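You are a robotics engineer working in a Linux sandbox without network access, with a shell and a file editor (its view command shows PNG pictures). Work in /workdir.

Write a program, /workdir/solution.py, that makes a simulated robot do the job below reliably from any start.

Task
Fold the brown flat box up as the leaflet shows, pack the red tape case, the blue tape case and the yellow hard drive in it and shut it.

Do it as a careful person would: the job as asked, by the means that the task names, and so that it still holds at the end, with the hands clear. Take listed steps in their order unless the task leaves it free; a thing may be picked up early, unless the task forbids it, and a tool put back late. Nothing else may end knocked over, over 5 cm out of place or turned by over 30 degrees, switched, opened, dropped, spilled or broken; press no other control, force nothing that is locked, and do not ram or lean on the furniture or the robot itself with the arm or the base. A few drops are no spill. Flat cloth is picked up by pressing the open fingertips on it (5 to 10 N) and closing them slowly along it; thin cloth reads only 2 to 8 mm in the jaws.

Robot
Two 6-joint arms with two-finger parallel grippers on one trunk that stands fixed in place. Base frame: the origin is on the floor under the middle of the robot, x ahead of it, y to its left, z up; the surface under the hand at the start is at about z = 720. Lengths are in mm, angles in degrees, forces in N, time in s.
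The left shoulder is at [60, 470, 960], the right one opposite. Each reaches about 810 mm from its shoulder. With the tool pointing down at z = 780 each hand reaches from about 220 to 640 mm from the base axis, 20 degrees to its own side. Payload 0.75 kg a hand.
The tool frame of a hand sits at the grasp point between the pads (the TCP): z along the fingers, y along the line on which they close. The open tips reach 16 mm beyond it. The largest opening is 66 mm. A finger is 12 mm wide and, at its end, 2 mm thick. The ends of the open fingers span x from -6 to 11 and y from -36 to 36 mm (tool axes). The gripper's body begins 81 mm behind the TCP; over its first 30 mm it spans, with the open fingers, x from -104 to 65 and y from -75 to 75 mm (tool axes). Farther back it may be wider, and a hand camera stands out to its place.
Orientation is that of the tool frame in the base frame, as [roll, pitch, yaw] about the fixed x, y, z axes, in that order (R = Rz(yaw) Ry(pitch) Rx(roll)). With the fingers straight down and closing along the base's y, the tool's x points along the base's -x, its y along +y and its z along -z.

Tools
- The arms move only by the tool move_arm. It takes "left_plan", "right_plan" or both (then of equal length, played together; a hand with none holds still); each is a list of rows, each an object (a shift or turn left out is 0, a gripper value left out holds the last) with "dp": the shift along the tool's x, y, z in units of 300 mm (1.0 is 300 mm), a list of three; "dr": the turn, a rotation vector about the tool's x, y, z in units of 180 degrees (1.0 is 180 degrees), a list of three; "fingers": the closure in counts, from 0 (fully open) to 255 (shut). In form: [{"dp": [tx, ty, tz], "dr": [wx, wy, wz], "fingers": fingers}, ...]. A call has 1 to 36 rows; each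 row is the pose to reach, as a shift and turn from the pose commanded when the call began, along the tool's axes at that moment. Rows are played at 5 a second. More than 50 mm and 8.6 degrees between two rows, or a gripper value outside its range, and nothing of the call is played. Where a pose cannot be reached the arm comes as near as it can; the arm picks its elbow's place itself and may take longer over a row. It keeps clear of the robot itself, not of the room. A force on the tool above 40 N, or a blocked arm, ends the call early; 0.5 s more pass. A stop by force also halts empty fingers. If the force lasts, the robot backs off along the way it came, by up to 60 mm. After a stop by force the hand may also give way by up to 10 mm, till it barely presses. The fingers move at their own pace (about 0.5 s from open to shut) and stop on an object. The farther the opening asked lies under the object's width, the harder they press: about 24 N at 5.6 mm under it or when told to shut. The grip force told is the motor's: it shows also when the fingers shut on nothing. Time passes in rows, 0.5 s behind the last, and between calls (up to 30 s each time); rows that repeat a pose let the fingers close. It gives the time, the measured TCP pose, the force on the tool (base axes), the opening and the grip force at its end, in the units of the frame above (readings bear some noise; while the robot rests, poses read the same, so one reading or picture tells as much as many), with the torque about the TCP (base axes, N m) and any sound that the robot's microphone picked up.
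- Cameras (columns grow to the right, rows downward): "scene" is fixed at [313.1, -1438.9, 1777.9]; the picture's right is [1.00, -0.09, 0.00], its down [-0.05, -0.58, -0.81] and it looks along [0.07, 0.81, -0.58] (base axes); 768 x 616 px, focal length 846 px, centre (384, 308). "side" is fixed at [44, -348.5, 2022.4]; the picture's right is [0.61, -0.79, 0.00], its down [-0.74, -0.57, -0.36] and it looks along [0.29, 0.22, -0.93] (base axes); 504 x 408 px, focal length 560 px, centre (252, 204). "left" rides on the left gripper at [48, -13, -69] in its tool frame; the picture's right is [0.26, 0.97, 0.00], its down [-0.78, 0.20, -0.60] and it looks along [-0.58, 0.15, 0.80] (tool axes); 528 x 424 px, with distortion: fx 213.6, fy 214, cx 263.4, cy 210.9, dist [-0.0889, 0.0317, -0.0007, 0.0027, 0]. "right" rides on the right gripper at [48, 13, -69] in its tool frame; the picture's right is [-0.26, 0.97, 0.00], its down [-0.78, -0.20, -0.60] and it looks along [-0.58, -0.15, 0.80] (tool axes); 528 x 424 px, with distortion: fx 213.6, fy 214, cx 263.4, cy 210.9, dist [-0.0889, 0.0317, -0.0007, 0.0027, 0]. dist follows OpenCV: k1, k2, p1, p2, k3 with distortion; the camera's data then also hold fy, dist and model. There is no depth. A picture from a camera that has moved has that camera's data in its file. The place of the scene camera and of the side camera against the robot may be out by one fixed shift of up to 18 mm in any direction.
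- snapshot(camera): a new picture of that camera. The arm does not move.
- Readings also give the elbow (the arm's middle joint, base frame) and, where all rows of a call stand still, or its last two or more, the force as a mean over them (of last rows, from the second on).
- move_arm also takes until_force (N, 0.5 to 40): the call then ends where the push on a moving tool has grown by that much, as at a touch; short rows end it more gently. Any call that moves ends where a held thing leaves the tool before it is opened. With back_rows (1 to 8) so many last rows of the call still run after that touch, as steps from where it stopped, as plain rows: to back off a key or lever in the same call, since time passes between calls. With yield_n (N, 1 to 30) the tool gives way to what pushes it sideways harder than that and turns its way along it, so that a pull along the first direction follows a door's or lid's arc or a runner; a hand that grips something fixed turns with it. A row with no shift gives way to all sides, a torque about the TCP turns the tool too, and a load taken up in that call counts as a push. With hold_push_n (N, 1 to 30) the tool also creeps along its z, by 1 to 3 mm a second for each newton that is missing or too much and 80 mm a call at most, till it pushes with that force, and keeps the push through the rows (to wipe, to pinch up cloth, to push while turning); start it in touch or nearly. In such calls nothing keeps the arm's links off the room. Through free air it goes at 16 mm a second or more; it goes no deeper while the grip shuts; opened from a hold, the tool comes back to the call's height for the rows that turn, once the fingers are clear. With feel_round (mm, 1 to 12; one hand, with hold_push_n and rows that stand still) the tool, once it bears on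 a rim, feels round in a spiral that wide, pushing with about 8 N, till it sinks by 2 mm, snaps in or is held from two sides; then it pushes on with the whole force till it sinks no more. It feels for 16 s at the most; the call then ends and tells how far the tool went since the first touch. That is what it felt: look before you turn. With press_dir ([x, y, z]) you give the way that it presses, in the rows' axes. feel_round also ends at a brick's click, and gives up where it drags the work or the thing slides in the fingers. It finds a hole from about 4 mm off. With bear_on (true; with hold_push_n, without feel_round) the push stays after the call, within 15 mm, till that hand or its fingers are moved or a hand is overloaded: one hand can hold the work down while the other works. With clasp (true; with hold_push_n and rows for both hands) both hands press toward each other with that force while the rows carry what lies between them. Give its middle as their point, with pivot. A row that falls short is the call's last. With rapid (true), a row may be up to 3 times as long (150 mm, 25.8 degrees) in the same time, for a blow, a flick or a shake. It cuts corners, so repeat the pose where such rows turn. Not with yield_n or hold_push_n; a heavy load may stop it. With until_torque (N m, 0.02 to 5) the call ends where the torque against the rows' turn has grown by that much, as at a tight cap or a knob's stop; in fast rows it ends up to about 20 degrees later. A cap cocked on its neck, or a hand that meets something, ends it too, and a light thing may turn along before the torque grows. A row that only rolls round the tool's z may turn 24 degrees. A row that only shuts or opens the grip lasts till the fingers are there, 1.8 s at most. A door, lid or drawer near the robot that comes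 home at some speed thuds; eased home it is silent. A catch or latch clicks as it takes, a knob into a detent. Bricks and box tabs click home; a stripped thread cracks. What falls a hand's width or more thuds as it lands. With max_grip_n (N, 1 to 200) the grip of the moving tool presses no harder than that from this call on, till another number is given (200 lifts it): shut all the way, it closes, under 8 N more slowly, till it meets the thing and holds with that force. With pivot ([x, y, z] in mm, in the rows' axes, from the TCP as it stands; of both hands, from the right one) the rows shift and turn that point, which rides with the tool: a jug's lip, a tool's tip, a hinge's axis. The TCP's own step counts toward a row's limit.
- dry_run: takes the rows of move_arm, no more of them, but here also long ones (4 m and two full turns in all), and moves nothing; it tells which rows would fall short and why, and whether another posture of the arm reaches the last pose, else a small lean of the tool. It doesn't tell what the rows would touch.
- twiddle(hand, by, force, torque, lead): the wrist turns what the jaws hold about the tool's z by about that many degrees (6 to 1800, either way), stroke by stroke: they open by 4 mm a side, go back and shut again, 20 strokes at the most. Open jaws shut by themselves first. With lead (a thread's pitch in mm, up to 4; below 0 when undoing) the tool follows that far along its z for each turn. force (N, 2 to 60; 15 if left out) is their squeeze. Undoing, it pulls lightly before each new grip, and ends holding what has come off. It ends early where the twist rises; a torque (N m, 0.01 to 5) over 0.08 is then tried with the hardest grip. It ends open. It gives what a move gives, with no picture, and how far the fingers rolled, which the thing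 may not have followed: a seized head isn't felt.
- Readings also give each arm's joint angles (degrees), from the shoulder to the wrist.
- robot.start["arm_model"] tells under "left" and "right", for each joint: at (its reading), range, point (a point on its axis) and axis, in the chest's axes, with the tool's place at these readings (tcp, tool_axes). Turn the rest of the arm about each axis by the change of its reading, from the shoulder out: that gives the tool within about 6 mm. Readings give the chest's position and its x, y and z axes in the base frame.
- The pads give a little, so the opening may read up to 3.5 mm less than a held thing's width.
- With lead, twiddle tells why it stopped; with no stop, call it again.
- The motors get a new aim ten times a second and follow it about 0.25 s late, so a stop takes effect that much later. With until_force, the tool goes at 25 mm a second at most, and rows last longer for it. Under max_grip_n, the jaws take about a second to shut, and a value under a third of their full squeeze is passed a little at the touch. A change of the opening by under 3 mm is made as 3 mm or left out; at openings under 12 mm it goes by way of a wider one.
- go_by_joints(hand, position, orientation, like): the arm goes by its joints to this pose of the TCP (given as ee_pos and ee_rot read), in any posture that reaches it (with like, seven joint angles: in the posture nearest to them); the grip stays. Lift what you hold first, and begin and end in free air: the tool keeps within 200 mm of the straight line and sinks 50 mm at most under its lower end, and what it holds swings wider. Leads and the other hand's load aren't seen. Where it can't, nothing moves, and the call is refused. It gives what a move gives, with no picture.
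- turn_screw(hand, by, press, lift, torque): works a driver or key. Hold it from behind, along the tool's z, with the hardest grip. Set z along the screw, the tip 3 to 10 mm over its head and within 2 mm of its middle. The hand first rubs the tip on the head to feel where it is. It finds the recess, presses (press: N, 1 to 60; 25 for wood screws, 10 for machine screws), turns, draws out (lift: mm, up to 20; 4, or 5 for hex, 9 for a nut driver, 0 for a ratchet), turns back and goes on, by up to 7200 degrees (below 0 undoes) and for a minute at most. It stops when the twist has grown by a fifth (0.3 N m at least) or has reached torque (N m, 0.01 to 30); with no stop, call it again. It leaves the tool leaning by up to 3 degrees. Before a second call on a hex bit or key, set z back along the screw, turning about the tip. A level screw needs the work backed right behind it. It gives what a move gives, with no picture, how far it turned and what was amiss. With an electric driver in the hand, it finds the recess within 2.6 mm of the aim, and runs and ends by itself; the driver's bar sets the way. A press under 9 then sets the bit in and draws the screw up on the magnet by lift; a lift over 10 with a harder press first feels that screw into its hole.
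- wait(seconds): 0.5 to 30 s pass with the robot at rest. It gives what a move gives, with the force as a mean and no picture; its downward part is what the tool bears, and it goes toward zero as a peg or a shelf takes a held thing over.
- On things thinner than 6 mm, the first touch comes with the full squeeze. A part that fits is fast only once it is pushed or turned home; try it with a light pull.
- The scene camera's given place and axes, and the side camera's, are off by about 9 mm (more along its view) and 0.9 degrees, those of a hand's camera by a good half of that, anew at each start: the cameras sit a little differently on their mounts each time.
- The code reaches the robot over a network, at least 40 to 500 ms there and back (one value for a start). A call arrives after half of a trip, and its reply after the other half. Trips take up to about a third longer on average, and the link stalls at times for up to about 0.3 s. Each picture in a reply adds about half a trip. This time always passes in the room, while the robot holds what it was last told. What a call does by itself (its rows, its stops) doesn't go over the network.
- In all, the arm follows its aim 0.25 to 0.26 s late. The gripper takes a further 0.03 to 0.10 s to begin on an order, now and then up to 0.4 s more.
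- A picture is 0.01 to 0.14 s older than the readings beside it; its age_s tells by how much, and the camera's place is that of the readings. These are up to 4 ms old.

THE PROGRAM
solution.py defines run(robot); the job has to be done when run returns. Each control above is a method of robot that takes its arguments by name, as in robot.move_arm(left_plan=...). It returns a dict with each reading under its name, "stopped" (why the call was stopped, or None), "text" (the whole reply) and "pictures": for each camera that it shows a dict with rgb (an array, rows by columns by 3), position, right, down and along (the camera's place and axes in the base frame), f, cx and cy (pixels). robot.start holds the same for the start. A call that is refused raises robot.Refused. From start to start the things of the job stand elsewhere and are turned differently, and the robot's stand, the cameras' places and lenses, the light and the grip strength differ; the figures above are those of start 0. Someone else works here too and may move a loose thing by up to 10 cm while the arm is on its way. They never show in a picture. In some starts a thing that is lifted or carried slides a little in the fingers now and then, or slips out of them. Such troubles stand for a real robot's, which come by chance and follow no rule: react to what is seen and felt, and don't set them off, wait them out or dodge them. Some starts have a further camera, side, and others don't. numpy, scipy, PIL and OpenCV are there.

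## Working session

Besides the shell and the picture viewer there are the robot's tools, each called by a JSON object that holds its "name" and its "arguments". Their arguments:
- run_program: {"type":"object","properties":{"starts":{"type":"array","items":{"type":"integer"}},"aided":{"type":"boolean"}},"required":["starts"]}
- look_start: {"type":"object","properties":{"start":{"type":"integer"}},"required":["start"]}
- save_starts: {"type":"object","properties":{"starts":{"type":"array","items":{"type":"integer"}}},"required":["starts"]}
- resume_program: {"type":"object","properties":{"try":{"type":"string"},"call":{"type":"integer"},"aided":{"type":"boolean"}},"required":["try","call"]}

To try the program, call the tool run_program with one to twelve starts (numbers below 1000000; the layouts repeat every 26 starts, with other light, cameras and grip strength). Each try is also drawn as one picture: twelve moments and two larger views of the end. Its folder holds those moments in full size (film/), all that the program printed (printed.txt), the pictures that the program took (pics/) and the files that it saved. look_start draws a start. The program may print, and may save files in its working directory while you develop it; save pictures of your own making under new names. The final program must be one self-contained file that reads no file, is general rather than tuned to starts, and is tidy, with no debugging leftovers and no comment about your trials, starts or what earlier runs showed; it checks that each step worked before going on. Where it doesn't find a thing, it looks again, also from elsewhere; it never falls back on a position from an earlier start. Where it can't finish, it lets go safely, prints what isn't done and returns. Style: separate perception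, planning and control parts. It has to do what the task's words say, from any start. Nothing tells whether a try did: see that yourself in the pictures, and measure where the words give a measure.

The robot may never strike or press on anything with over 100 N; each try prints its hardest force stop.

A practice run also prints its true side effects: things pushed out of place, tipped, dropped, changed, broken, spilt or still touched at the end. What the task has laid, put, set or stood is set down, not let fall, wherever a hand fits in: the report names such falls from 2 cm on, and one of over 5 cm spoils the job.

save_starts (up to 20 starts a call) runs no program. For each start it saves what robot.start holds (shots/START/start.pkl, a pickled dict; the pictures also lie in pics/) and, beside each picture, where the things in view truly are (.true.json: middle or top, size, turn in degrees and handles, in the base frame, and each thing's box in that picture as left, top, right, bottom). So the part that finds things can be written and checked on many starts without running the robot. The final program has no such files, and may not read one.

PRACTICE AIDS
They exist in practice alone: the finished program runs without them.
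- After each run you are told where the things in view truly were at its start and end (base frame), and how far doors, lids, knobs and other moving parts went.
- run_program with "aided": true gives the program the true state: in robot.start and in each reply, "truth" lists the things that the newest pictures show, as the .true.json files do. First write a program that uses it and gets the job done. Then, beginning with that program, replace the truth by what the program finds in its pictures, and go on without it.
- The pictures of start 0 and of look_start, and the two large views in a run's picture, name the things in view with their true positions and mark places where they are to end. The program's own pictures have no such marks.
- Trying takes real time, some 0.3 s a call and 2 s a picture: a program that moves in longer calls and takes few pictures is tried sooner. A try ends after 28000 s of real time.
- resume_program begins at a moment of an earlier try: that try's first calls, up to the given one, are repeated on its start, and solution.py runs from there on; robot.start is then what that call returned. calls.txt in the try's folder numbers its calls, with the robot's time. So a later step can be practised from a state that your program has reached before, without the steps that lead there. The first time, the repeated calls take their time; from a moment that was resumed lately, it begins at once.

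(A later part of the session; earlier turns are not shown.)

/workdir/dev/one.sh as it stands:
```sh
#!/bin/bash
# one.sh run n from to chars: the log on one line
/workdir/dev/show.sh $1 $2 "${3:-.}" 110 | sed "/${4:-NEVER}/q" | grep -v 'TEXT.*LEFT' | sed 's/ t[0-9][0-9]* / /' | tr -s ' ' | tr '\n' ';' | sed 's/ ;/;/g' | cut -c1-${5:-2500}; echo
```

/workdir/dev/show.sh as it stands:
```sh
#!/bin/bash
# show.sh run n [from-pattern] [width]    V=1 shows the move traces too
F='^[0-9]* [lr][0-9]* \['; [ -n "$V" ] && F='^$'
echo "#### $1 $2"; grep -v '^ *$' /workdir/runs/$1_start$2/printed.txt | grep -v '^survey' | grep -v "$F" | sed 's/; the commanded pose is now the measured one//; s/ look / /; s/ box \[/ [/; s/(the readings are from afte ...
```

{"name": "run_program", "arguments": {"starts": [53,55,56,58,59,60,62,63,64,67], "aided": true}}

```text
start 53: the program ran to its end; ended at 1213 s after 830 calls; force stops 0; side effects: none; picture: runs/073_start53/film.png
truly, at the start (base frame, mm): brown flat box middle [421.0, -96.0, 721.0], turned 174.0 degrees; red tape case middle [363.0, 358.0, 740.0], turned 25.0 degrees; brown flat box inside top [421.0, -98.0, 723.0], turned 174.0 degrees; blue tape case middle [398.0, 281.0, 740.0], turned 25.0 degrees; yellow hard drive middle [434.0, 204.0, 740.0], turned 25.0 degrees; small work board middle [398.0, 281.0, 726.0], turned 25.0 degrees; brown flat box right side middle [298.0, -84.0, 721.0], turned to 0.0 degrees (shut 90.0, open 0.0); brown flat box right back ear middle [289.0, -181.0, 721.0], turned to 0.0 degrees (shut 90.0, open 0.0); brown flat box back wall middle [411.0, -194.0, 721.0], turned to -0.0 degrees (shut 90.0, open 0.0); brown flat box right front ear middle [309.0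, 16.0, 721.0], turned to -0.0 degrees (shut 90.0, open 0.0); brown flat box front wall middle [431.0, 2.0, 721.0], turned to -0.0 degrees (shut 90.0, open 0.0); brown flat box wall top middle [433.0, 26.0, 721.0], turned to -0.0 degrees (shut 90.0, open 0.0); brown flat box inner wall middle [436.0, 51.0, 721.0], turned to 0.0 degrees (shut 90.0, open 0.0); brown flat box right lid wing middle [288.0, -278.0, 721.0], turned to 0.0 degrees (shut 90.0, open 0.0); brown flat box lid middle [401.0, -286.0, 721.0], turned to 0.0 degrees (shut 90.0, open 0.0); brown flat box left side middle [543.0, -109.0, 721.0], turned to 0.0 degrees (shut 90.0, open 0.0)
truly, at the end (base frame, mm): brown flat box middle [364.0, -78.0, 721.0], turned -168.0 degrees; red tape case middle [308.0, -96.0, 731.0], turned 102.0 degrees; brown flat box inside top [364.0, -80.0, 723.0], turned -168.0 degrees; blue tape case middle [422.0, -72.0, 731.0], turned 102.0 degrees; yellow hard drive middle [364.0, -81.0, 731.0], turned 102.0 degrees; red synthesiser plug middle [441.0, -415.0, 727.0], turned -91.0 degrees; small work board middle [398.0, 281.0, 726.0], turned 25.0 degrees; red synthesiser plug middle [441.0, -456.0, 727.0], turned -90.0 degrees; blue synthesiser plug middle [441.0, -498.0, 727.0], turned -90.0 degrees; blue synthesiser plug middle [441.0, -540.0, 727.0], turned -90.0 degrees; brown flat box right back ear middle [304.0, -166.0, 742.0], turned to 89.4 degrees (shut 90.0, open 0.0); yellow synthesiser plug middle [441.0, -582.0, 727.0], turned -90.0 degrees; brown flat box back wall middle [380.0, -154.0, 743.0], turned to 87.2 degrees (shut 90.0, open 0.0); yellow synthesiser plug middle [441.0, -624.0, 727.0], turned -90.0 degrees; brown flat box right lid wing middle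 [270.0, -104.0, 745.0], turned to 89.4 degrees (shut 90.0, open 0.0); brown flat box right side middle [265.0, -100.0, 743.0], turned to 91.2 degrees (shut 90.0, open 0.0)
truly, parts that move: brown flat box right side turns from 90 (shut) to 0 (open) degrees: 0 at the start, 0 to 158.7 on the way, 91.2 at the end; brown flat box right back ear turns from 90 (shut) to 0 (open) degrees: 0 at the start, -72.2 to 169.5 on the way, 89.4 at the end; brown flat box back wall turns from 90 (shut) to 0 (open) degrees: -0 at the start, -0.6 to 90.6 on the way, 87.2 at the end; brown flat box right front ear turns from 90 (shut) to 0 (open) degrees: -0 at the start, -72.2 to 163.1 on the way, 89.6 at the end; brown flat box front wall turns from 90 (shut) to 0 (open) degrees: -0 at the start, -0.3 to 91.6 on the way, 89.3 at the end; brown flat box wall top turns from 90 (shut) to 0 (open) degrees: -0 at the start, -0 to 118.6 on the way, 95 at the end; brown flat box inner wall turns from 90 (shut) to 0 (open) degrees: 0 at the start, -1.6 to 108 on the way, 84.1 at the end; brown flat box right lid wing turns from 90 (shut) to 0 (open) degrees: 0 at the start, 0 to 157.5 on the way, 89.4 at the end

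start 55: the program ran to its end; ended at 1316 s after 831 calls; force stops 0; side effects: none; picture: runs/073_start55/film.png
truly, at the start (base frame, mm): brown flat box middle [396.0, -86.0, 721.0], turned 165.0 degrees; red tape case middle [419.0, 315.0, 740.0], turned 68.0 degrees; brown flat box inside top [395.0, -87.0, 723.0], turned 165.0 degrees; blue tape case middle [498.0, 284.0, 740.0], turned 68.0 degrees; yellow hard drive middle [577.0, 252.0, 740.0], turned 68.0 degrees; brown flat box right side middle [277.0, -55.0, 721.0], turned to 0.0 degrees (shut 90.0, open 0.0); brown flat box front wall middle [421.0, 9.0, 721.0], turned to -0.0 degrees (shut 90.0, open 0.0); brown flat box right front ear middle [302.0, 42.0, 721.0], turned to -0.0 degrees (shut 90.0, open 0.0); brown flat box wall top middle [427.0, 33.0, 721.0], turned to -0.0 degrees (shut 90.0, open 0.0); brown flat box back wall middle [371.0, -181.0, 721.0], turned to -0.0 degrees (shut 90.0, open 0.0); small work board middle [498.0, 284.0, 726.0], turned 68.0 degrees; brown flat box inner wall middle [433.0, 57.0, 721.0], turned to 0.0 degrees (shut 90.0, open 0.0); brown flat box right back ear middle [252.0, -149.0, 721.0], turned to 0.0 degrees (shut 90.0, open 0.0); brown flat box left side middle [515.0, -117.0, 721.0], turned to 0.0 degrees (shut 90.0, open 0.0); brown flat box left front ear middle [540.0, -20.0, 721.0], turned to -0.0 degrees (shut 90.0, open 0.0); brown flat box left back ear middle [490.0, -211.0, 721.0], turned to 0.0 degrees (shut 90.0, open 0.0)
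truly, at the end (base frame, mm): brown flat box middle [390.0, 0.0, 721.0], turned -173.0 degrees; red tape case middle [336.0, -12.0, 731.0], turned 99.0 degrees; brown flat box inside top [390.0, -2.0, 723.0], turned -173.0 degrees; blue tape case middle [446.0, 9.0, 731.0], turned 96.0 degrees; yellow hard drive middle [390.0, -1.0, 731.0], turned 98.0 degrees; red synthesiser plug middle [441.0, -414.0, 727.0], turned -90.0 degrees; red synthesiser plug middle [441.0, -456.0, 727.0], turned -90.0 degrees; blue synthesiser plug middle [441.0, -498.0, 727.0], turned -90.0 degrees; blue synthesiser plug middle [441.0, -540.0, 727.0], turned -90.0 degrees; small work board middle [498.0, 284.0, 726.0], turned 68.0 degrees; yellow synthesiser plug middle [441.0, -582.0, 727.0], turned -90.0 degrees; yellow synthesiser plug middle [441.0, -624.0, 727.0], turned -90.0 degrees; red synthesiser lead middle [580.0, -435.0, 723.0]; green synthesiser plug middle [441.0, -666.0, 727.0], turned -90.0 degrees; brown flat box wall top middle [381.0, 73.0, 764.0], turned to 91.6 degrees (shut 90.0, open 0.0); brown flat box right back ear middle [323.0, -83.0, 743.0], turned to 89.4 degrees (shut 90.0, open 0.0)
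truly, parts that move: brown flat box right side turns from 90 (shut) to 0 (open) degrees: 0 at the start, 0 to 158.3 on the way, 90.4 at the end; brown flat box front wall turns from 90 (shut) to 0 (open) degrees: -0 at the start, -0.2 to 90.6 on the way, 89.3 at the end; brown flat box right front ear turns from 90 (shut) to 0 (open) degrees: -0 at the start, -71.2 to 166.1 on the way, 89.6 at the end; brown flat box wall top turns from 90 (shut) to 0 (open) degrees: -0 at the start, -0.1 to 122.7 on the way, 91.6 at the end; brown flat box back wall turns from 90 (shut) to 0 (open) degrees: -0 at the start, -0.3 to 90.6 on the way, 87.2 at the end; brown flat box inner wall turns from 90 (shut) to 0 (open) degrees: 0 at the start, -1.3 to 106.7 on the way, 87.4 at the end; brown flat box right back ear turns from 90 (shut) to 0 (open) degrees: 0 at the start, -71.2 to 162.6 on the way, 89.4 at the end; brown flat box left side turns from 90 (shut) to 0 (open) degrees: 0 at the start, 0 to 147.1 on the way, 91.3 at the end

start 56: the program ran to its end; ended at 702 s after 269 calls; force stops 0; side effects: none; picture: runs/073_start56/film.png
truly, at the start (base frame, mm): brown flat box middle [410.0, -229.0, 721.0], turned 158.0 degrees; red tape case middle [285.0, 173.0, 740.0], turned 11.0 degrees; brown flat box inside top [410.0, -230.0, 723.0], turned 158.0 degrees; blue tape case middle [301.0, 89.0, 740.0], turned 11.0 degrees; yellow hard drive middle [316.0, 6.0, 740.0], turned 11.0 degrees; small work board middle [301.0, 89.0, 726.0], turned 11.0 degrees; brown flat box right side middle [296.0, -182.0, 721.0], turned to 0.0 degrees (shut 90.0, open 0.0); brown flat box front wall middle [447.0, -138.0, 721.0], turned to -0.0 degrees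 (shut 90.0, open 0.0); brown flat box back wall middle [373.0, -320.0, 721.0], turned to -0.0 degrees (shut 90.0, open 0.0); brown flat box right front ear middle [334.0, -89.0, 721.0], turned to -0.0 degrees (shut 90.0, open 0.0); brown flat box wall top middle [457.0, -114.0, 721.0], turned to -0.0 degrees (shut 90.0, open 0.0); brown flat box right back ear middle [260.0, -273.0, 721.0], turned to 0.0 degrees (shut 90.0, open 0.0); brown flat box inner wall middle [466.0, -92.0, 721.0], turned to 0.0 degrees (shut 90.0, open 0.0); brown flat box left side middle [524.0, -275.0, 721.0], turned to 0.0 degrees (shut 90.0, open 0.0); brown flat box left front ear middle [562.0, -182.0, 721.0], turned to -0.0 degrees (shut 90.0, open 0.0); brown flat box left back ear middle [487.0, -365.0, 721.0], turned to 0.0 degrees (shut 90.0, open 0.0)
truly, at the end (base frame, mm): brown flat box middle [420.0, -226.0, 722.0], turned 159.0 degrees; red tape case middle [285.0, 173.0, 740.0], turned 11.0 degrees; brown flat box inside top [419.0, -228.0, 723.0], turned 159.0 degrees; blue tape case middle [289.0, 61.0, 740.0], turned 11.0 degrees; yellow hard drive middle [316.0, 6.0, 740.0], turned 11.0 degrees; brown flat box lid middle [351.0, -405.0, 721.0], turned to 0.0 degrees (shut 90.0, open 0.0); brown flat box right lid wing middle [244.0, -366.0, 722.0], turned to 0.2 degrees (shut 90.0, open 0.0); brown flat box right back ear middle [317.0, -272.0, 744.0], turned to 74.7 degrees (shut 90.0, open 0.0); brown flat box lid flap middle [319.0, -487.0, 721.0], turned to -0.0 degrees (shut 90.0, open 0.0); brown flat box back wall middle [384.0, -318.0, 722.0], turned to -0.0 degrees (shut 90.0, open 0.0); brown flat box left back ear middle [466.0, -330.0, 745.0], turned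 to 72.6 degrees (shut 90.0, open 0.0); brown flat box left lid wing middle [455.0, -448.0, 722.0], turned to 0.0 degrees (shut 90.0, open 0.0); brown flat box right side middle [324.0, -189.0, 743.0], turned to 86.2 degrees (shut 90.0, open 0.0); red synthesiser plug middle [441.0, -564.0, 727.0], turned -90.0 degrees; brown flat box left side middle [516.0, -264.0, 743.0], turned to 84.0 degrees (shut 90.0, open 0.0); red synthesiser plug middle [441.0, -606.0, 727.0], turned -90.0 degrees
truly, parts that move: brown flat box right side turns from 90 (shut) to 0 (open) degrees: 0 at the start, 0 to 154.9 on the way, 86.2 at the end; brown flat box front wall turns from 90 (shut) to 0 (open) degrees: -0 at the start, -0.1 to 0.4 on the way, -0.1 at the end; brown flat box back wall turns from 90 (shut) to 0 (open) degrees: -0 at the start, -0.2 to 0.2 on the way, -0 at the end; brown flat box right front ear turns from 90 (shut) to 0 (open) degrees: -0 at the start, -59.5 to -0 on the way, -28.5 at the end; brown flat box wall top turns from 90 (shut) to 0 (open) degrees: -0 at the start, -0.2 to -0 on the way, -0.2 at the end; brown flat box right back ear turns from 90 (shut) to 0 (open) degrees: 0 at the start, -59.5 to 135 on the way, 74.7 at the end; brown flat box inner wall turns from 90 (shut) to 0 (open) degrees: 0 at the start, 0 to 0.3 on the way, 0.3 at the end; brown flat box left side turns from 90 (shut) to 0 (open) degrees: 0 at the start, 0 to 151.9 on the way, 84 at the end

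start 58: the program ran to its end; ended at 1233 s after 890 calls; force stops 2, the hardest at 45 N; side effects: none; picture: runs/073_start58/film.png
truly, at the start (base frame, mm): brown flat box middle [449.0, -180.0, 721.0], turned 171.0 degrees; red tape case middle [450.0, 107.0, 740.0], turned -129.0 degrees; brown flat box inside top [449.0, -182.0, 723.0], turned 171.0 degrees; blue tape case middle [384.0, 161.0, 740.0], turned -129.0 degrees; yellow hard drive middle [318.0, 214.0, 740.0], turned -129.0 degrees; small work board middle [384.0, 161.0, 726.0], turned -129.0 degrees; brown flat box right side middle [327.0, -160.0, 721.0], turned to 0.0 degrees (shut 90.0, open 0.0); brown flat box right front ear middle [343.0, -61.0, 721.0], turned to -0.0 degrees (shut 90.0, open 0.0); brown flat box right back ear middle [312.0, -257.0, 721.0], turned to 0.0 degrees (shut 90.0, open 0.0); brown flat box front wall middle [465.0, -83.0, 721.0], turned to -0.0 degrees (shut 90.0, open 0.0); brown flat box wall top middle [468.0, -58.0, 721.0], turned to -0.0 degrees (shut 90.0, open 0.0); brown flat box back wall middle [433.0, -277.0, 721.0], turned to -0.0 degrees (shut 90.0, open 0.0); brown flat box inner wall middle [472.0, -34.0, 721.0], turned to 0.0 degrees (shut 90.0, open 0.0); brown flat box right lid wing middle [306.0, -354.0, 721.0], turned to 0.0 degrees (shut 90.0, open 0.0); brown flat box lid middle [418.0, -369.0, 721.0], turned to 0.0 degrees (shut 90.0, open 0.0); brown flat box left side middle [570.0, -200.0, 721.0], turned to 0.0 degrees (shut 90.0, open 0.0)
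truly, at the end (base frame, mm): brown flat box middle [335.0, -92.0, 721.0], turned -171.0 degrees; brown flat box inside top [335.0, -93.0, 723.0], turned -171.0 degrees; brown flat box back wall middle [347.0, -169.0, 743.0], turned to 87.2 degrees (shut 90.0, open 0.0); red synthesiser plug middle [491.0, -514.0, 727.0], turned -90.0 degrees; small work board middle [384.0, 161.0, 726.0], turned -129.0 degrees; red synthesiser plug middle [491.0, -556.0, 727.0], turned -90.0 degrees; brown flat box lid middle [336.0, -99.0, 761.0], turned to 95.4 degrees (shut 90.0, open 0.0); brown flat box right lid wing middle [241.0, -111.0, 745.0], turned to 93.1 degrees (shut 90.0, open 0.0); blue synthesiser plug middle [491.0, -598.0, 727.0], turned -90.0 degrees; brown flat box right side middle [235.0, -107.0, 743.0], turned to 90.3 degrees (shut 90.0, open 0.0); blue synthesiser plug middle [491.0, -640.0, 727.0], turned -90.0 degrees; brown flat box left lid wing middle [432.0, -82.0, 745.0], turned to 89.9 degrees (shut 90.0, open 0.0); brown flat box left side middle [436.0, -76.0, 743.0], turned to 89.7 degrees (shut 90.0, open 0.0); yellow synthesiser plug middle [491.0, -682.0, 727.0], turned -90.0 degrees
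truly, parts that move: brown flat box right side turns from 90 (shut) to 0 (open) degrees: 0 at the start, 0 to 159.6 on the way, 90.3 at the end; brown flat box right front ear turns from 90 (shut) to 0 (open) degrees: -0 at the start, -75.2 to 161.5 on the way, 89.6 at the end; brown flat box right back ear turns from 90 (shut) to 0 (open) degrees: 0 at the start, -75.2 to 164.2 on the way, 89.4 at the end; brown flat box front wall turns from 90 (shut) to 0 (open) degrees: -0 at the start, -0.4 to 90.6 on the way, 89.3 at the end; brown flat box wall top turns from 90 (shut) to 0 (open) degrees: -0 at the start, -0.3 to 118.3 on the way, 90.7 at the end; brown flat box back wall turns from 90 (shut) to 0 (open) degrees: -0 at the start, -0.6 to 90.6 on the way, 87.2 at the end; brown flat box inner wall turns from 90 (shut) to 0 (open) degrees: 0 at the start, -1.3 to 108.6 on the way, 88.3 at the end; brown flat box right lid wing turns from 90 (shut) to 0 (open) degrees: 0 at the start, 0 to 160 on the way, 93.1 at the end

start 59: the program ran to its end; ended at 1199 s after 798 calls; force stops 0; side effects: none; picture: runs/073_start59/film.png
truly, at the start (base frame, mm): brown flat box middle [438.0, -79.0, 721.0], turned -175.0 degrees; red tape case middle [446.0, 200.0, 740.0], turned -106.0 degrees; brown flat box inside top [439.0, -81.0, 723.0], turned -175.0 degrees; blue tape case middle [364.0, 223.0, 740.0], turned -106.0 degrees; yellow hard drive middle [282.0, 246.0, 740.0], turned -106.0 degrees; small work board middle [364.0, 223.0, 726.0], turned -106.0 degrees; brown flat box right side middle [316.0, -91.0, 721.0], turned to 0.0 degrees (shut 90.0, open 0.0); brown flat box right front ear middle [306.0, 9.0, 721.0],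 turned to -0.0 degrees (shut 90.0, open 0.0); brown flat box right back ear middle [325.0, -188.0, 721.0], turned to 0.0 degrees (shut 90.0, open 0.0); brown flat box front wall middle [429.0, 19.0, 721.0], turned to -0.0 degrees (shut 90.0, open 0.0); brown flat box back wall middle [448.0, -177.0, 721.0], turned to -0.0 degrees (shut 90.0, open 0.0); brown flat box wall top middle [427.0, 43.0, 721.0], turned to -0.0 degrees (shut 90.0, open 0.0); brown flat box inner wall middle [424.0, 68.0, 721.0], turned to 0.0 degrees (shut 90.0, open 0.0); brown flat box right lid wing middle [344.0, -283.0, 721.0], turned to 0.0 degrees (shut 90.0, open 0.0); brown flat box left side middle [561.0, -68.0, 721.0], turned to 0.0 degrees (shut 90.0, open 0.0); brown flat box lid middle [456.0, -270.0, 721.0], turned to 0.0 degrees (shut 90.0, open 0.0)
truly, at the end (base frame, mm): brown flat box middle [407.0, -67.0, 721.0], turned -174.0 degrees; red tape case middle [346.0, -77.0, 731.0], turned -83.0 degrees; brown flat box inside top [408.0, -69.0, 723.0], turned -174.0 degrees; blue tape case middle [466.0, -67.0, 731.0], turned -84.0 degrees; yellow hard drive middle [411.0, -72.0, 731.0], turned -84.0 degrees; red synthesiser plug middle [441.0, -414.0, 727.0], turned -90.0 degrees; red synthesiser plug middle [441.0, -456.0, 727.0], turned -90.0 degrees; blue synthesiser plug middle [441.0, -498.0, 727.0], turned -90.0 degrees; small work board middle [364.0, 223.0, 726.0], turned -106.0 degrees; blue synthesiser plug middle [441.0, -540.0, 727.0], turned -90.0 degrees; yellow synthesiser plug middle [441.0, -582.0, 727.0], turned -90.0 degrees; brown flat box right back ear middle [339.0, -148.0, 743.0], turned to 89.4 degrees (shut 90.0, open 0.0); brown flat box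 back wall middle [416.0, -144.0, 743.0], turned to 87.2 degrees (shut 90.0, open 0.0); yellow synthesiser plug middle [441.0, -624.0, 727.0], turned -90.0 degrees; red synthesiser lead middle [580.0, -435.0, 723.0]; green synthesiser plug middle [441.0, -666.0, 727.0], turned -90.0 degrees
truly, parts that move: brown flat box right side turns from 90 (shut) to 0 (open) degrees: 0 at the start, 0 to 160.1 on the way, 90.2 at the end; brown flat box right front ear turns from 90 (shut) to 0 (open) degrees: -0 at the start, -76.8 to 162.1 on the way, 89.6 at the end; brown flat box right back ear turns from 90 (shut) to 0 (open) degrees: 0 at the start, -76.8 to 163.8 on the way, 89.4 at the end; brown flat box front wall turns from 90 (shut) to 0 (open) degrees: -0 at the start, -0.9 to 91 on the way, 89.4 at the end; brown flat box back wall turns from 90 (shut) to 0 (open) degrees: -0 at the start, -0.4 to 90.6 on the way, 87.2 at the end; brown flat box wall top turns from 90 (shut) to 0 (open) degrees: -0 at the start, -0 to 124.3 on the way, 94.9 at the end; brown flat box inner wall turns from 90 (shut) to 0 (open) degrees: 0 at the start, -2.4 to 109.3 on the way, 84.1 at the end; brown flat box right lid wing turns from 90 (shut) to 0 (open) degrees: 0 at the start, 0 to 161.8 on the way, 90.2 at the end

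start 60: the program ran to its end; ended at 1101 s after 798 calls; force stops 0; side effects: none; picture: runs/073_start60/film.png
truly, at the start (base frame, mm): brown flat box middle [451.0, -119.0, 721.0], turned -178.0 degrees; red tape case middle [480.0, 190.0, 740.0], turned -114.0 degrees; brown flat box inside top [451.0, -121.0, 723.0], turned -178.0 degrees; blue tape case middle [402.0, 225.0, 740.0], turned -114.0 degrees; yellow hard drive middle [325.0, 260.0, 740.0], turned -114.0 degrees; brown flat box right front ear middle [325.0, -22.0, 721.0], turned to -0.0 degrees (shut 90.0, open 0.0); brown flat box right side middle [328.0, -123.0, 721.0], turned to 0.0 degrees (shut 90.0, open 0.0); brown flat box front wall middle [448.0, -21.0, 721.0], turned to -0.0 degrees (shut 90.0, open 0.0); brown flat box right back ear middle [331.0, -220.0, 721.0], turned to 0.0 degrees (shut 90.0, open 0.0); brown flat box wall top middle [448.0, 4.0, 721.0], turned to -0.0 degrees (shut 90.0, open 0.0); brown flat box inner wall middle [447.0, 28.0, 721.0], turned to 0.0 degrees (shut 90.0, open 0.0); brown flat box back wall middle [454.0, -217.0, 721.0], turned to -0.0 degrees (shut 90.0, open 0.0); small work board middle [402.0, 225.0, 726.0], turned -114.0 degrees; brown flat box right lid wing middle [343.0, -316.0, 721.0], turned to 0.0 degrees (shut 90.0, open 0.0); brown flat box left front ear middle [571.0, -15.0, 721.0], turned to -0.0 degrees (shut 90.0, open 0.0); brown flat box left side middle [574.0, -116.0, 721.0], turned to 0.0 degrees (shut 90.0, open 0.0)
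truly, at the end (base frame, mm): brown flat box middle [380.0, -101.0, 721.0], turned -168.0 degrees; red tape case middle [325.0, -122.0, 731.0], turned -76.0 degrees; brown flat box inside top [381.0, -103.0, 723.0], turned -168.0 degrees; blue tape case middle [434.0, -101.0, 731.0], turned -81.0 degrees; yellow hard drive middle [381.0, -107.0, 731.0], turned -79.0 degrees; brown flat box right back ear middle [320.0, -189.0, 743.0], turned to 89.4 degrees (shut 90.0, open 0.0); small work board middle [402.0, 225.0, 726.0], turned -114.0 degrees; red synthesiser plug middle [491.0, -464.0, 727.0], turned -90.0 degrees; red synthesiser plug middle [491.0, -506.0, 727.0], turned -90.0 degrees; brown flat box back wall middle [396.0, -177.0, 743.0], turned to 87.2 degrees (shut 90.0, open 0.0); blue synthesiser plug middle [491.0, -548.0, 727.0], turned -90.0 degrees; brown flat box right lid wing middle [286.0, -126.0, 745.0], turned to 89.9 degrees (shut 90.0, open 0.0); brown flat box right side middle [281.0, -122.0, 743.0], turned to 90.2 degrees (shut 90.0, open 0.0); blue synthesiser plug middle [491.0, -590.0, 727.0], turned -90.0 degrees; brown flat box lid middle [382.0, -108.0, 761.0], turned to 95.4 degrees (shut 90.0, open 0.0); brown flat box left back ear middle [470.0, -158.0, 742.0], turned to 89.4 degrees (shut 90.0, open 0.0)
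truly, parts that move: brown flat box right front ear turns from 90 (shut) to 0 (open) degrees: -0 at the start, -74.2 to 161.6 on the way, 89.5 at the end; brown flat box right side turns from 90 (shut) to 0 (open) degrees: 0 at the start, 0 to 159.3 on the way, 90.2 at the end; brown flat box front wall turns from 90 (shut) to 0 (open) degrees: -0 at the start, -0.9 to 91.2 on the way, 89.3 at the end; brown flat box right back ear turns from 90 (shut) to 0 (open) degrees: 0 at the start, -74.2 to 165.7 on the way, 89.4 at the end; brown flat box wall top turns from 90 (shut) to 0 (open) degrees: -0 at the start, -0.4 to 117.5 on the way, 95 at the end; brown flat box inner wall turns from 90 (shut) to 0 (open) degrees: 0 at the start, -1.4 to 109.9 on the way, 84.1 at the end; brown flat box back wall turns from 90 (shut) to 0 (open) degrees: -0 at the start, -0.2 to 90.6 on the way, 87.2 at the end; brown flat box right lid wing turns from 90 (shut) to 0 (open) degrees: 0 at the start, 0 to 160.4 on the way, 89.9 at the end

start 62: the program ran to its end; ended at 1332 s after 848 calls; force stops 0; side effects: none; picture: runs/073_start62/film.png
truly, at the start (base frame, mm): brown flat box middle [404.0, -102.0, 721.0], turned 166.0 degrees; red tape case middle [444.0, 204.0, 740.0], turned -114.0 degrees; brown flat box inside top [404.0, -104.0, 723.0], turned 166.0 degrees; blue tape case middle [366.0, 239.0, 740.0], turned -114.0 degrees; yellow hard drive middle [289.0, 274.0, 740.0], turned -114.0 degrees; brown flat box right side middle [285.0, -73.0, 721.0], turned to 0.0 degrees (shut 90.0, open 0.0); brown flat box right front ear middle [309.0, 25.0, 721.0], turned to -0.0 degrees (shut 90.0, open 0.0); brown flat box right back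 ear middle [261.0, -167.0, 721.0], turned to 0.0 degrees (shut 90.0, open 0.0); brown flat box front wall middle [428.0, -7.0, 721.0], turned to -0.0 degrees (shut 90.0, open 0.0); brown flat box back wall middle [381.0, -198.0, 721.0], turned to -0.0 degrees (shut 90.0, open 0.0); brown flat box wall top middle [434.0, 17.0, 721.0], turned to -0.0 degrees (shut 90.0, open 0.0); brown flat box inner wall middle [440.0, 41.0, 721.0], turned to 0.0 degrees (shut 90.0, open 0.0); brown flat box right lid wing middle [248.0, -263.0, 721.0], turned to 0.0 degrees (shut 90.0, open 0.0); small work board middle [366.0, 239.0, 726.0], turned -114.0 degrees; brown flat box lid middle [358.0, -288.0, 721.0], turned to 0.0 degrees (shut 90.0, open 0.0); brown flat box left side middle [524.0, -132.0, 721.0], turned to 0.0 degrees (shut 90.0, open 0.0)
truly, at the end (base frame, mm): brown flat box middle [401.0, -43.0, 721.0], turned -177.0 degrees; brown flat box inside top [401.0, -45.0, 723.0], turned -177.0 degrees; red synthesiser plug middle [441.0, -414.0, 727.0], turned -90.0 degrees; red synthesiser plug middle [441.0, -456.0, 727.0], turned -90.0 degrees; small work board middle [366.0, 239.0, 726.0], turned -114.0 degrees; blue synthesiser plug middle [441.0, -498.0, 727.0], turned -90.0 degrees; blue synthesiser plug middle [441.0, -540.0, 727.0], turned -90.0 degrees; yellow synthesiser plug middle [441.0, -582.0, 727.0], turned -90.0 degrees; yellow synthesiser plug middle [441.0, -624.0, 727.0], turned -90.0 degrees; brown flat box right back ear middle [329.0, -121.0, 743.0], turned to 89.4 degrees (shut 90.0, open 0.0); red synthesiser lead middle [580.0, -435.0, 723.0]; brown flat box back wall middle [406.0, -120.0, 743.0], turned to 87.2 degrees (shut 90.0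, open 0.0); green synthesiser plug middle [441.0, -666.0, 727.0], turned -90.0 degrees; blue synthesiser lead middle [580.0, -519.0, 723.0]; brown flat box right lid wing middle [305.0, -54.0, 745.0], turned to 89.9 degrees (shut 90.0, open 0.0); green synthesiser plug middle [441.0, -708.0, 727.0], turned -90.0 degrees
truly, parts that move: brown flat box right side turns from 90 (shut) to 0 (open) degrees: 0 at the start, 0 to 159 on the way, 90.3 at the end; brown flat box right front ear turns from 90 (shut) to 0 (open) degrees: -0 at the start, -73.3 to 162.4 on the way, 89.6 at the end; brown flat box right back ear turns from 90 (shut) to 0 (open) degrees: 0 at the start, -73.2 to 163.4 on the way, 89.4 at the end; brown flat box front wall turns from 90 (shut) to 0 (open) degrees: -0 at the start, -0.2 to 90.6 on the way, 89.3 at the end; brown flat box back wall turns from 90 (shut) to 0 (open) degrees: -0 at the start, -0.7 to 90.6 on the way, 87.2 at the end; brown flat box wall top turns from 90 (shut) to 0 (open) degrees: -0 at the start, -0 to 119.7 on the way, 91.9 at the end; brown flat box inner wall turns from 90 (shut) to 0 (open) degrees: 0 at the start, -1.1 to 108.7 on the way, 87.1 at the end; brown flat box right lid wing turns from 90 (shut) to 0 (open) degrees: 0 at the start, 0 to 161.4 on the way, 89.9 at the end

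start 63: the program ran to its end; ended at 1372 s after 894 calls; force stops 0; side effects: none; picture: runs/073_start63/film.png
truly, at the start (base frame, mm): brown flat box middle [420.0, -126.0, 721.0], turned 155.0 degrees; red tape case middle [278.0, 187.0, 740.0], turned 72.0 degrees; brown flat box inside top [419.0, -127.0, 723.0], turned 155.0 degrees; blue tape case middle [358.0, 161.0, 740.0], turned 72.0 degrees; yellow hard drive middle [439.0, 135.0, 740.0], turned 72.0 degrees; brown flat box front wall middle [461.0, -37.0, 721.0], turned to -0.0 degrees (shut 90.0, open 0.0); brown flat box right side middle [308.0, -73.0, 721.0], turned to 0.0 degrees (shut 90.0, open 0.0); brown flat box back wall middle [378.0, -215.0, 721.0], turned to -0.0 degrees (shut 90.0, open 0.0); brown flat box wall top middle [472.0, -14.0, 721.0], turned to -0.0 degrees (shut 90.0, open 0.0); brown flat box right front ear middle [351.0, 17.0, 721.0], turned to -0.0 degrees (shut 90.0, open 0.0); brown flat box left side middle [531.0, -178.0, 721.0], turned to 0.0 degrees (shut 90.0, open 0.0); brown flat box inner wall middle [482.0, 8.0, 721.0], turned to 0.0 degrees (shut 90.0, open 0.0); brown flat box right back ear middle [267.0, -162.0, 721.0], turned to 0.0 degrees (shut 90.0, open 0.0); brown flat box left front ear middle [574.0, -87.0, 721.0], turned to -0.0 degrees (shut 90.0, open 0.0); brown flat box left back ear middle [490.0, -266.0, 721.0], turned to 0.0 degrees (shut 90.0, open 0.0); small work board middle [358.0, 161.0, 726.0], turned 72.0 degrees
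truly, at the end (base frame, mm): brown flat box middle [369.0, -70.0, 721.0], turned -171.0 degrees; brown flat box inside top [369.0, -71.0, 723.0], turned -171.0 degrees; red synthesiser plug middle [441.0, -464.0, 727.0], turned -90.0 degrees; red synthesiser plug middle [441.0, -506.0, 727.0], turned -90.0 degrees; blue synthesiser plug middle [441.0, -548.0, 727.0], turned -90.0 degrees; brown flat box right back ear middle [304.0, -154.0, 743.0], turned to 89.3 degrees (shut 90.0, open 0.0); blue synthesiser plug middle [441.0, -590.0, 727.0], turned -90.0 degrees; brown flat box back wall middle [381.0, -146.0, 743.0], turned to 87.2 degrees (shut 90.0, open 0.0); small work board middle [358.0, 161.0, 726.0], turned 72.0 degrees; yellow synthesiser plug middle [441.0, -632.0, 727.0], turned -90.0 degrees; brown flat box right lid wing middle [274.0, -90.0, 745.0], turned to 90.4 degrees (shut 90.0, open 0.0); red synthesiser lead middle [580.0, -485.0, 723.0]; brown flat box right side middle [269.0, -85.0, 743.0], turned to 89.7 degrees (shut 90.0, open 0.0); brown flat box lid middle [370.0, -77.0, 761.0], turned to 95.4 degrees (shut 90.0, open 0.0); yellow synthesiser plug middle [441.0, -674.0, 727.0], turned -90.0 degrees; blue synthesiser lead middle [580.0, -569.0, 723.0]
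truly, parts that move: brown flat box front wall turns from 90 (shut) to 0 (open) degrees: -0 at the start, -1 to 90.4 on the way, 89.3 at the end; brown flat box right side turns from 90 (shut) to 0 (open) degrees: 0 at the start, 0 to 156.4 on the way, 89.7 at the end; brown flat box back wall turns from 90 (shut) to 0 (open) degrees: -0 at the start, -0.6 to 90.6 on the way, 87.2 at the end; brown flat box wall top turns from 90 (shut) to 0 (open) degrees: -0 at the start, -0.4 to 124 on the way, 92.9 at the end; brown flat box right front ear turns from 90 (shut) to 0 (open) degrees: -0 at the start, -64.9 to 163.9 on the way, 89.5 at the end; brown flat box left side turns from 90 (shut) to 0 (open) degrees: 0 at the start, 0 to 158.7 on the way, 91.2 at the end; brown flat box inner wall turns from 90 (shut) to 0 (open) degrees: 0 at the start, -1 to 108.9 on the way, 86.1 at the end; brown flat box right back ear turns from 90 (shut) to 0 (open) degrees: 0 at the start, -64.9 to 162.4 on the way, 89.3 at the end

start 64: the program ran to its end; ended at 1246 s after 911 calls; force stops 0; side effects: none; picture: runs/073_start64/film.png
truly, at the start (base frame, mm): brown flat box middle [440.0, -154.0, 721.0], turned 176.0 degrees; red tape case middle [271.0, 82.0, 740.0], turned 149.0 degrees; brown flat box inside top [440.0, -155.0, 723.0], turned 176.0 degrees; blue tape case middle [315.0, 155.0, 740.0], turned 149.0 degrees; yellow hard drive middle [359.0, 228.0, 740.0], turned 149.0 degrees; small work board middle [315.0, 155.0, 726.0], turned 149.0 degrees; brown flat box right side middle [317.0, -145.0, 721.0], turned to 0.0 degrees (shut 90.0, open 0.0); brown flat box back wall middle [433.0, -252.0, 721.0], turned to -0.0 degrees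 (shut 90.0, open 0.0); brown flat box right back ear middle [311.0, -242.0, 721.0], turned to 0.0 degrees (shut 90.0, open 0.0); brown flat box front wall middle [447.0, -56.0, 721.0], turned to -0.0 degrees (shut 90.0, open 0.0); brown flat box right front ear middle [324.0, -45.0, 721.0], turned to -0.0 degrees (shut 90.0, open 0.0); brown flat box wall top middle [449.0, -31.0, 721.0], turned to -0.0 degrees (shut 90.0, open 0.0); brown flat box lid middle [427.0, -345.0, 721.0], turned to 0.0 degrees (shut 90.0, open 0.0); brown flat box right lid wing middle [313.0, -339.0, 721.0], turned to 0.0 degrees (shut 90.0, open 0.0); brown flat box inner wall middle [450.0, -7.0, 721.0], turned to 0.0 degrees (shut 90.0, open 0.0); brown flat box left side middle [563.0, -162.0, 721.0], turned to 0.0 degrees (shut 90.0, open 0.0)
truly, at the end (base frame, mm): brown flat box middle [377.0, -98.0, 721.0], turned -167.0 degrees; brown flat box inside top [377.0, -99.0, 723.0], turned -167.0 degrees; brown flat box right back ear middle [319.0, -187.0, 743.0], turned to 89.3 degrees (shut 90.0, open 0.0); red synthesiser plug middle [446.0, -518.0, 727.0], turned -85.0 degrees; red synthesiser plug middle [441.0, -556.0, 727.0], turned -90.0 degrees; brown flat box back wall middle [395.0, -173.0, 743.0], turned to 87.2 degrees (shut 90.0, open 0.0); blue synthesiser plug middle [441.0, -598.0, 727.0], turned -90.0 degrees; small work board middle [315.0, 155.0, 726.0], turned 149.0 degrees; brown flat box right lid wing middle [283.0, -125.0, 745.0], turned to 89.3 degrees (shut 90.0, open 0.0); brown flat box right side middle [278.0, -121.0, 743.0], turned to 89.8 degrees (shut 90.0, open 0.0); brown flat box lid middle [378.0, -105.0, 761.0], turned to 95.4 degrees (shut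 90.0, open 0.0); blue synthesiser plug middle [441.0, -640.0, 727.0], turned -90.0 degrees; yellow synthesiser plug middle [441.0, -682.0, 727.0], turned -90.0 degrees; red synthesiser lead middle [582.0, -535.0, 723.0]; brown flat box wall top middle [360.0, -26.0, 764.0], turned to 92.7 degrees (shut 90.0, open 0.0); yellow synthesiser plug middle [441.0, -724.0, 727.0], turned -90.0 degrees
truly, parts that move: brown flat box right side turns from 90 (shut) to 0 (open) degrees: 0 at the start, 0 to 158.4 on the way, 89.8 at the end; brown flat box back wall turns from 90 (shut) to 0 (open) degrees: -0 at the start, -0.6 to 90.7 on the way, 87.2 at the end; brown flat box right back ear turns from 90 (shut) to 0 (open) degrees: 0 at the start, -71.5 to 162.9 on the way, 89.3 at the end; brown flat box front wall turns from 90 (shut) to 0 (open) degrees: -0 at the start, -0.2 to 90.6 on the way, 89.3 at the end; brown flat box right front ear turns from 90 (shut) to 0 (open) degrees: -0 at the start, -71.5 to 160.4 on the way, 89.5 at the end; brown flat box wall top turns from 90 (shut) to 0 (open) degrees: -0 at the start, -0.4 to 121.4 on the way, 92.7 at the end; brown flat box lid turns from 90 (shut) to 0 (open) degrees: 0 at the start, -0.7 to 95.6 on the way, 95.4 at the end; brown flat box right lid wing turns from 90 (shut) to 0 (open) degrees: 0 at the start, 0 to 159.2 on the way, 89.3 at the end

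start 67: the program ran to its end; ended at 1213 s after 901 calls; force stops 3, the hardest at 43 N; side effects: none; picture: runs/073_start67/film.png
truly, at the start (base frame, mm): brown flat box middle [462.0, -174.0, 721.0], turned -171.0 degrees; red tape case middle [411.0, 65.0, 740.0], turned 176.0 degrees; brown flat box inside top [463.0, -176.0, 723.0], turned -171.0 degrees; blue tape case middle [418.0, 150.0, 740.0], turned 176.0 degrees; yellow hard drive middle [424.0, 234.0, 740.0], turned 176.0 degrees; small work board middle [418.0, 150.0, 726.0], turned 176.0 degrees; brown flat box right side middle [341.0, -195.0, 721.0], turned to 0.0 degrees (shut 90.0, open 0.0); brown flat box right back ear middle [357.0, -291.0, 721.0], turned to 0.0 degrees (shut 90.0, open 0.0); brown flat box right front ear middle [324.0, -96.0, 721.0], turned to -0.0 degrees (shut 90.0, open 0.0); brown flat box inner wall middle [438.0, -29.0, 721.0], turned to 0.0 degrees (shut 90.0, open 0.0); brown flat box back wall middle [478.0, -271.0, 721.0], turned to -0.0 degrees (shut 90.0, open 0.0); brown flat box front wall middle [446.0, -77.0, 721.0], turned to -0.0 degrees (shut 90.0, open 0.0); brown flat box wall top middle [442.0, -53.0, 721.0], turned to -0.0 degrees (shut 90.0, open 0.0); brown flat box right lid wing middle [382.0, -384.0, 721.0], turned to 0.0 degrees (shut 90.0, open 0.0); brown flat box lid middle [494.0, -363.0, 721.0], turned to 0.0 degrees (shut 90.0, open 0.0); brown flat box left side middle [584.0, -154.0, 721.0], turned to 0.0 degrees (shut 90.0, open 0.0)
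truly, at the end (base frame, mm): brown flat box middle [360.0, -89.0, 721.0], turned -174.0 degrees; brown flat box inside top [361.0, -91.0, 723.0], turned -174.0 degrees; red synthesiser plug middle [441.0, -514.0, 727.0], turned -90.0 degrees; brown flat box right back ear middle [292.0, -170.0, 743.0], turned to 89.4 degrees (shut 90.0, open 0.0); red synthesiser plug middle [441.0, -556.0, 727.0], turned -90.0 degrees; brown flat box back wall middle [369.0, -166.0, 743.0], turned to 87.2 degrees (shut 90.0, open 0.0); blue synthesiser plug middle [441.0, -598.0, 727.0], turned -90.0 degrees; small work board middle [418.0, 150.0, 726.0], turned 176.0 degrees; brown flat box lid middle [361.0, -96.0, 761.0], turned to 95.4 degrees (shut 90.0, open 0.0); brown flat box right lid wing middle [266.0, -104.0, 745.0], turned to 94.6 degrees (shut 90.0, open 0.0); blue synthesiser plug middle [441.0, -640.0, 727.0], turned -90.0 degrees; brown flat box right side middle [259.0, -100.0, 743.0], turned to 90.1 degrees (shut 90.0, open 0.0); red synthesiser lead middle [580.0, -535.0, 723.0]; yellow synthesiser plug middle [441.0, -682.0, 727.0], turned -90.0 degrees; brown flat box left lid wing middle [457.0, -84.0, 745.0], turned to 90.5 degrees (shut 90.0, open 0.0); brown flat box left side middle [461.0, -78.0, 743.0], turned to 90.4 degrees (shut 90.0, open 0.0)
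truly, parts that move: brown flat box right side turns from 90 (shut) to 0 (open) degrees: 0 at the start, 0 to 158.2 on the way, 90.1 at the end; brown flat box right back ear turns from 90 (shut) to 0 (open) degrees: 0 at the start, -70.7 to 163.1 on the way, 89.4 at the end; brown flat box right front ear turns from 90 (shut) to 0 (open) degrees: -0 at the start, -70.8 to 162 on the way, 89.6 at the end; brown flat box inner wall turns from 90 (shut) to 0 (open) degrees: 0 at the start, -1.3 to 105.5 on the way, 87.2 at the end; brown flat box back wall turns from 90 (shut) to 0 (open) degrees: -0 at the start, -0.7 to 90.6 on the way, 87.2 at the end; brown flat box front wall turns from 90 (shut) to 0 (open) degrees: -0 at the start, -0.3 to 90.6 on the way, 89.3 at the end; brown flat box wall top turns from 90 (shut) to 0 (open) degrees: -0 at the start, -0.3 to 116.6 on the way, 92 at the end; brown flat box right lid wing turns from 90 (shut) to 0 (open) degrees: 0 at the start, 0 to 160.6 on the way, 94.6 at the end
```

```bash
cd /workdir; for s in 53 55 56 58 59 60 62 63 64 67; do echo $s $(grep -h 'FINISHED\|STOPPED\|Error' runs/073_start$s/printed.txt | cut -c1-150); done; dev/one.sh 073 56 . NEVER 3000
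```

```text
53 FINISHED B364,-78,-168
55 FINISHED
56 STOPPED in turn the ears in : could not turn the right front ear in
58 FINISHED B335,-92,-171
59 FINISHED B407,-67,-174
60 FINISHED B380,-101,-168 ba=87
62 FINISHED B401,-43,-177
63 FINISHED B369,-70,-171
64 FINISHED B377,-98,-167
67 FINISHED
#### 073 56;edge 190.0 board [151. 273.] [3. 0.] box err [ 1.4 -2.5 -0.6] items [ 6.1 -2.9 0.1 -1.4] [ 4.5 -2.2 0.1 -1.;== s0 at call 36 t 67.8;54 *rs=16;68 *rs=35;85 *rs=87;102 *ls=15;118 *ls=37;133 *ls=82 lfe=-4 lbe=-7;154 *ls=86 lfe=-22 lbe=-24;== s1 at call 154 t 287.7;170;189 *rbe=75;202 *lbe=74;204 item yel [ 180 -178 12 32] NOT SEEN;211 item yel [ 179 -178 12 32];215 item blu [ 226 -220 12 32];turn the right front ear in: no hand can get at the work;223 *rfe=-30;227 item yel [ 179 -177 12 32];turn the right front ear in: no hand can get at the work;232 *rfe=-30;236 item yel [ 179 -177 12 32];turn the right front ear in: no hand can get at the work;241 *rfe=-30;245 item yel [ 179 -177 12 32];turn the right front ear in: no hand can get at the work;250 *rfe=-30;254 item yel [ 179 -177 12 32];turn the right front ear in: no hand can get at the work;259 *rfe=-30;263 item yel [ 179 -177 12 32];turn the right front ear in: no hand can get at the work;268 *rfe=-30;STOPPED in turn the ears in : could not turn the right front ear in;saved stop at call 268 t 696.7;
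```

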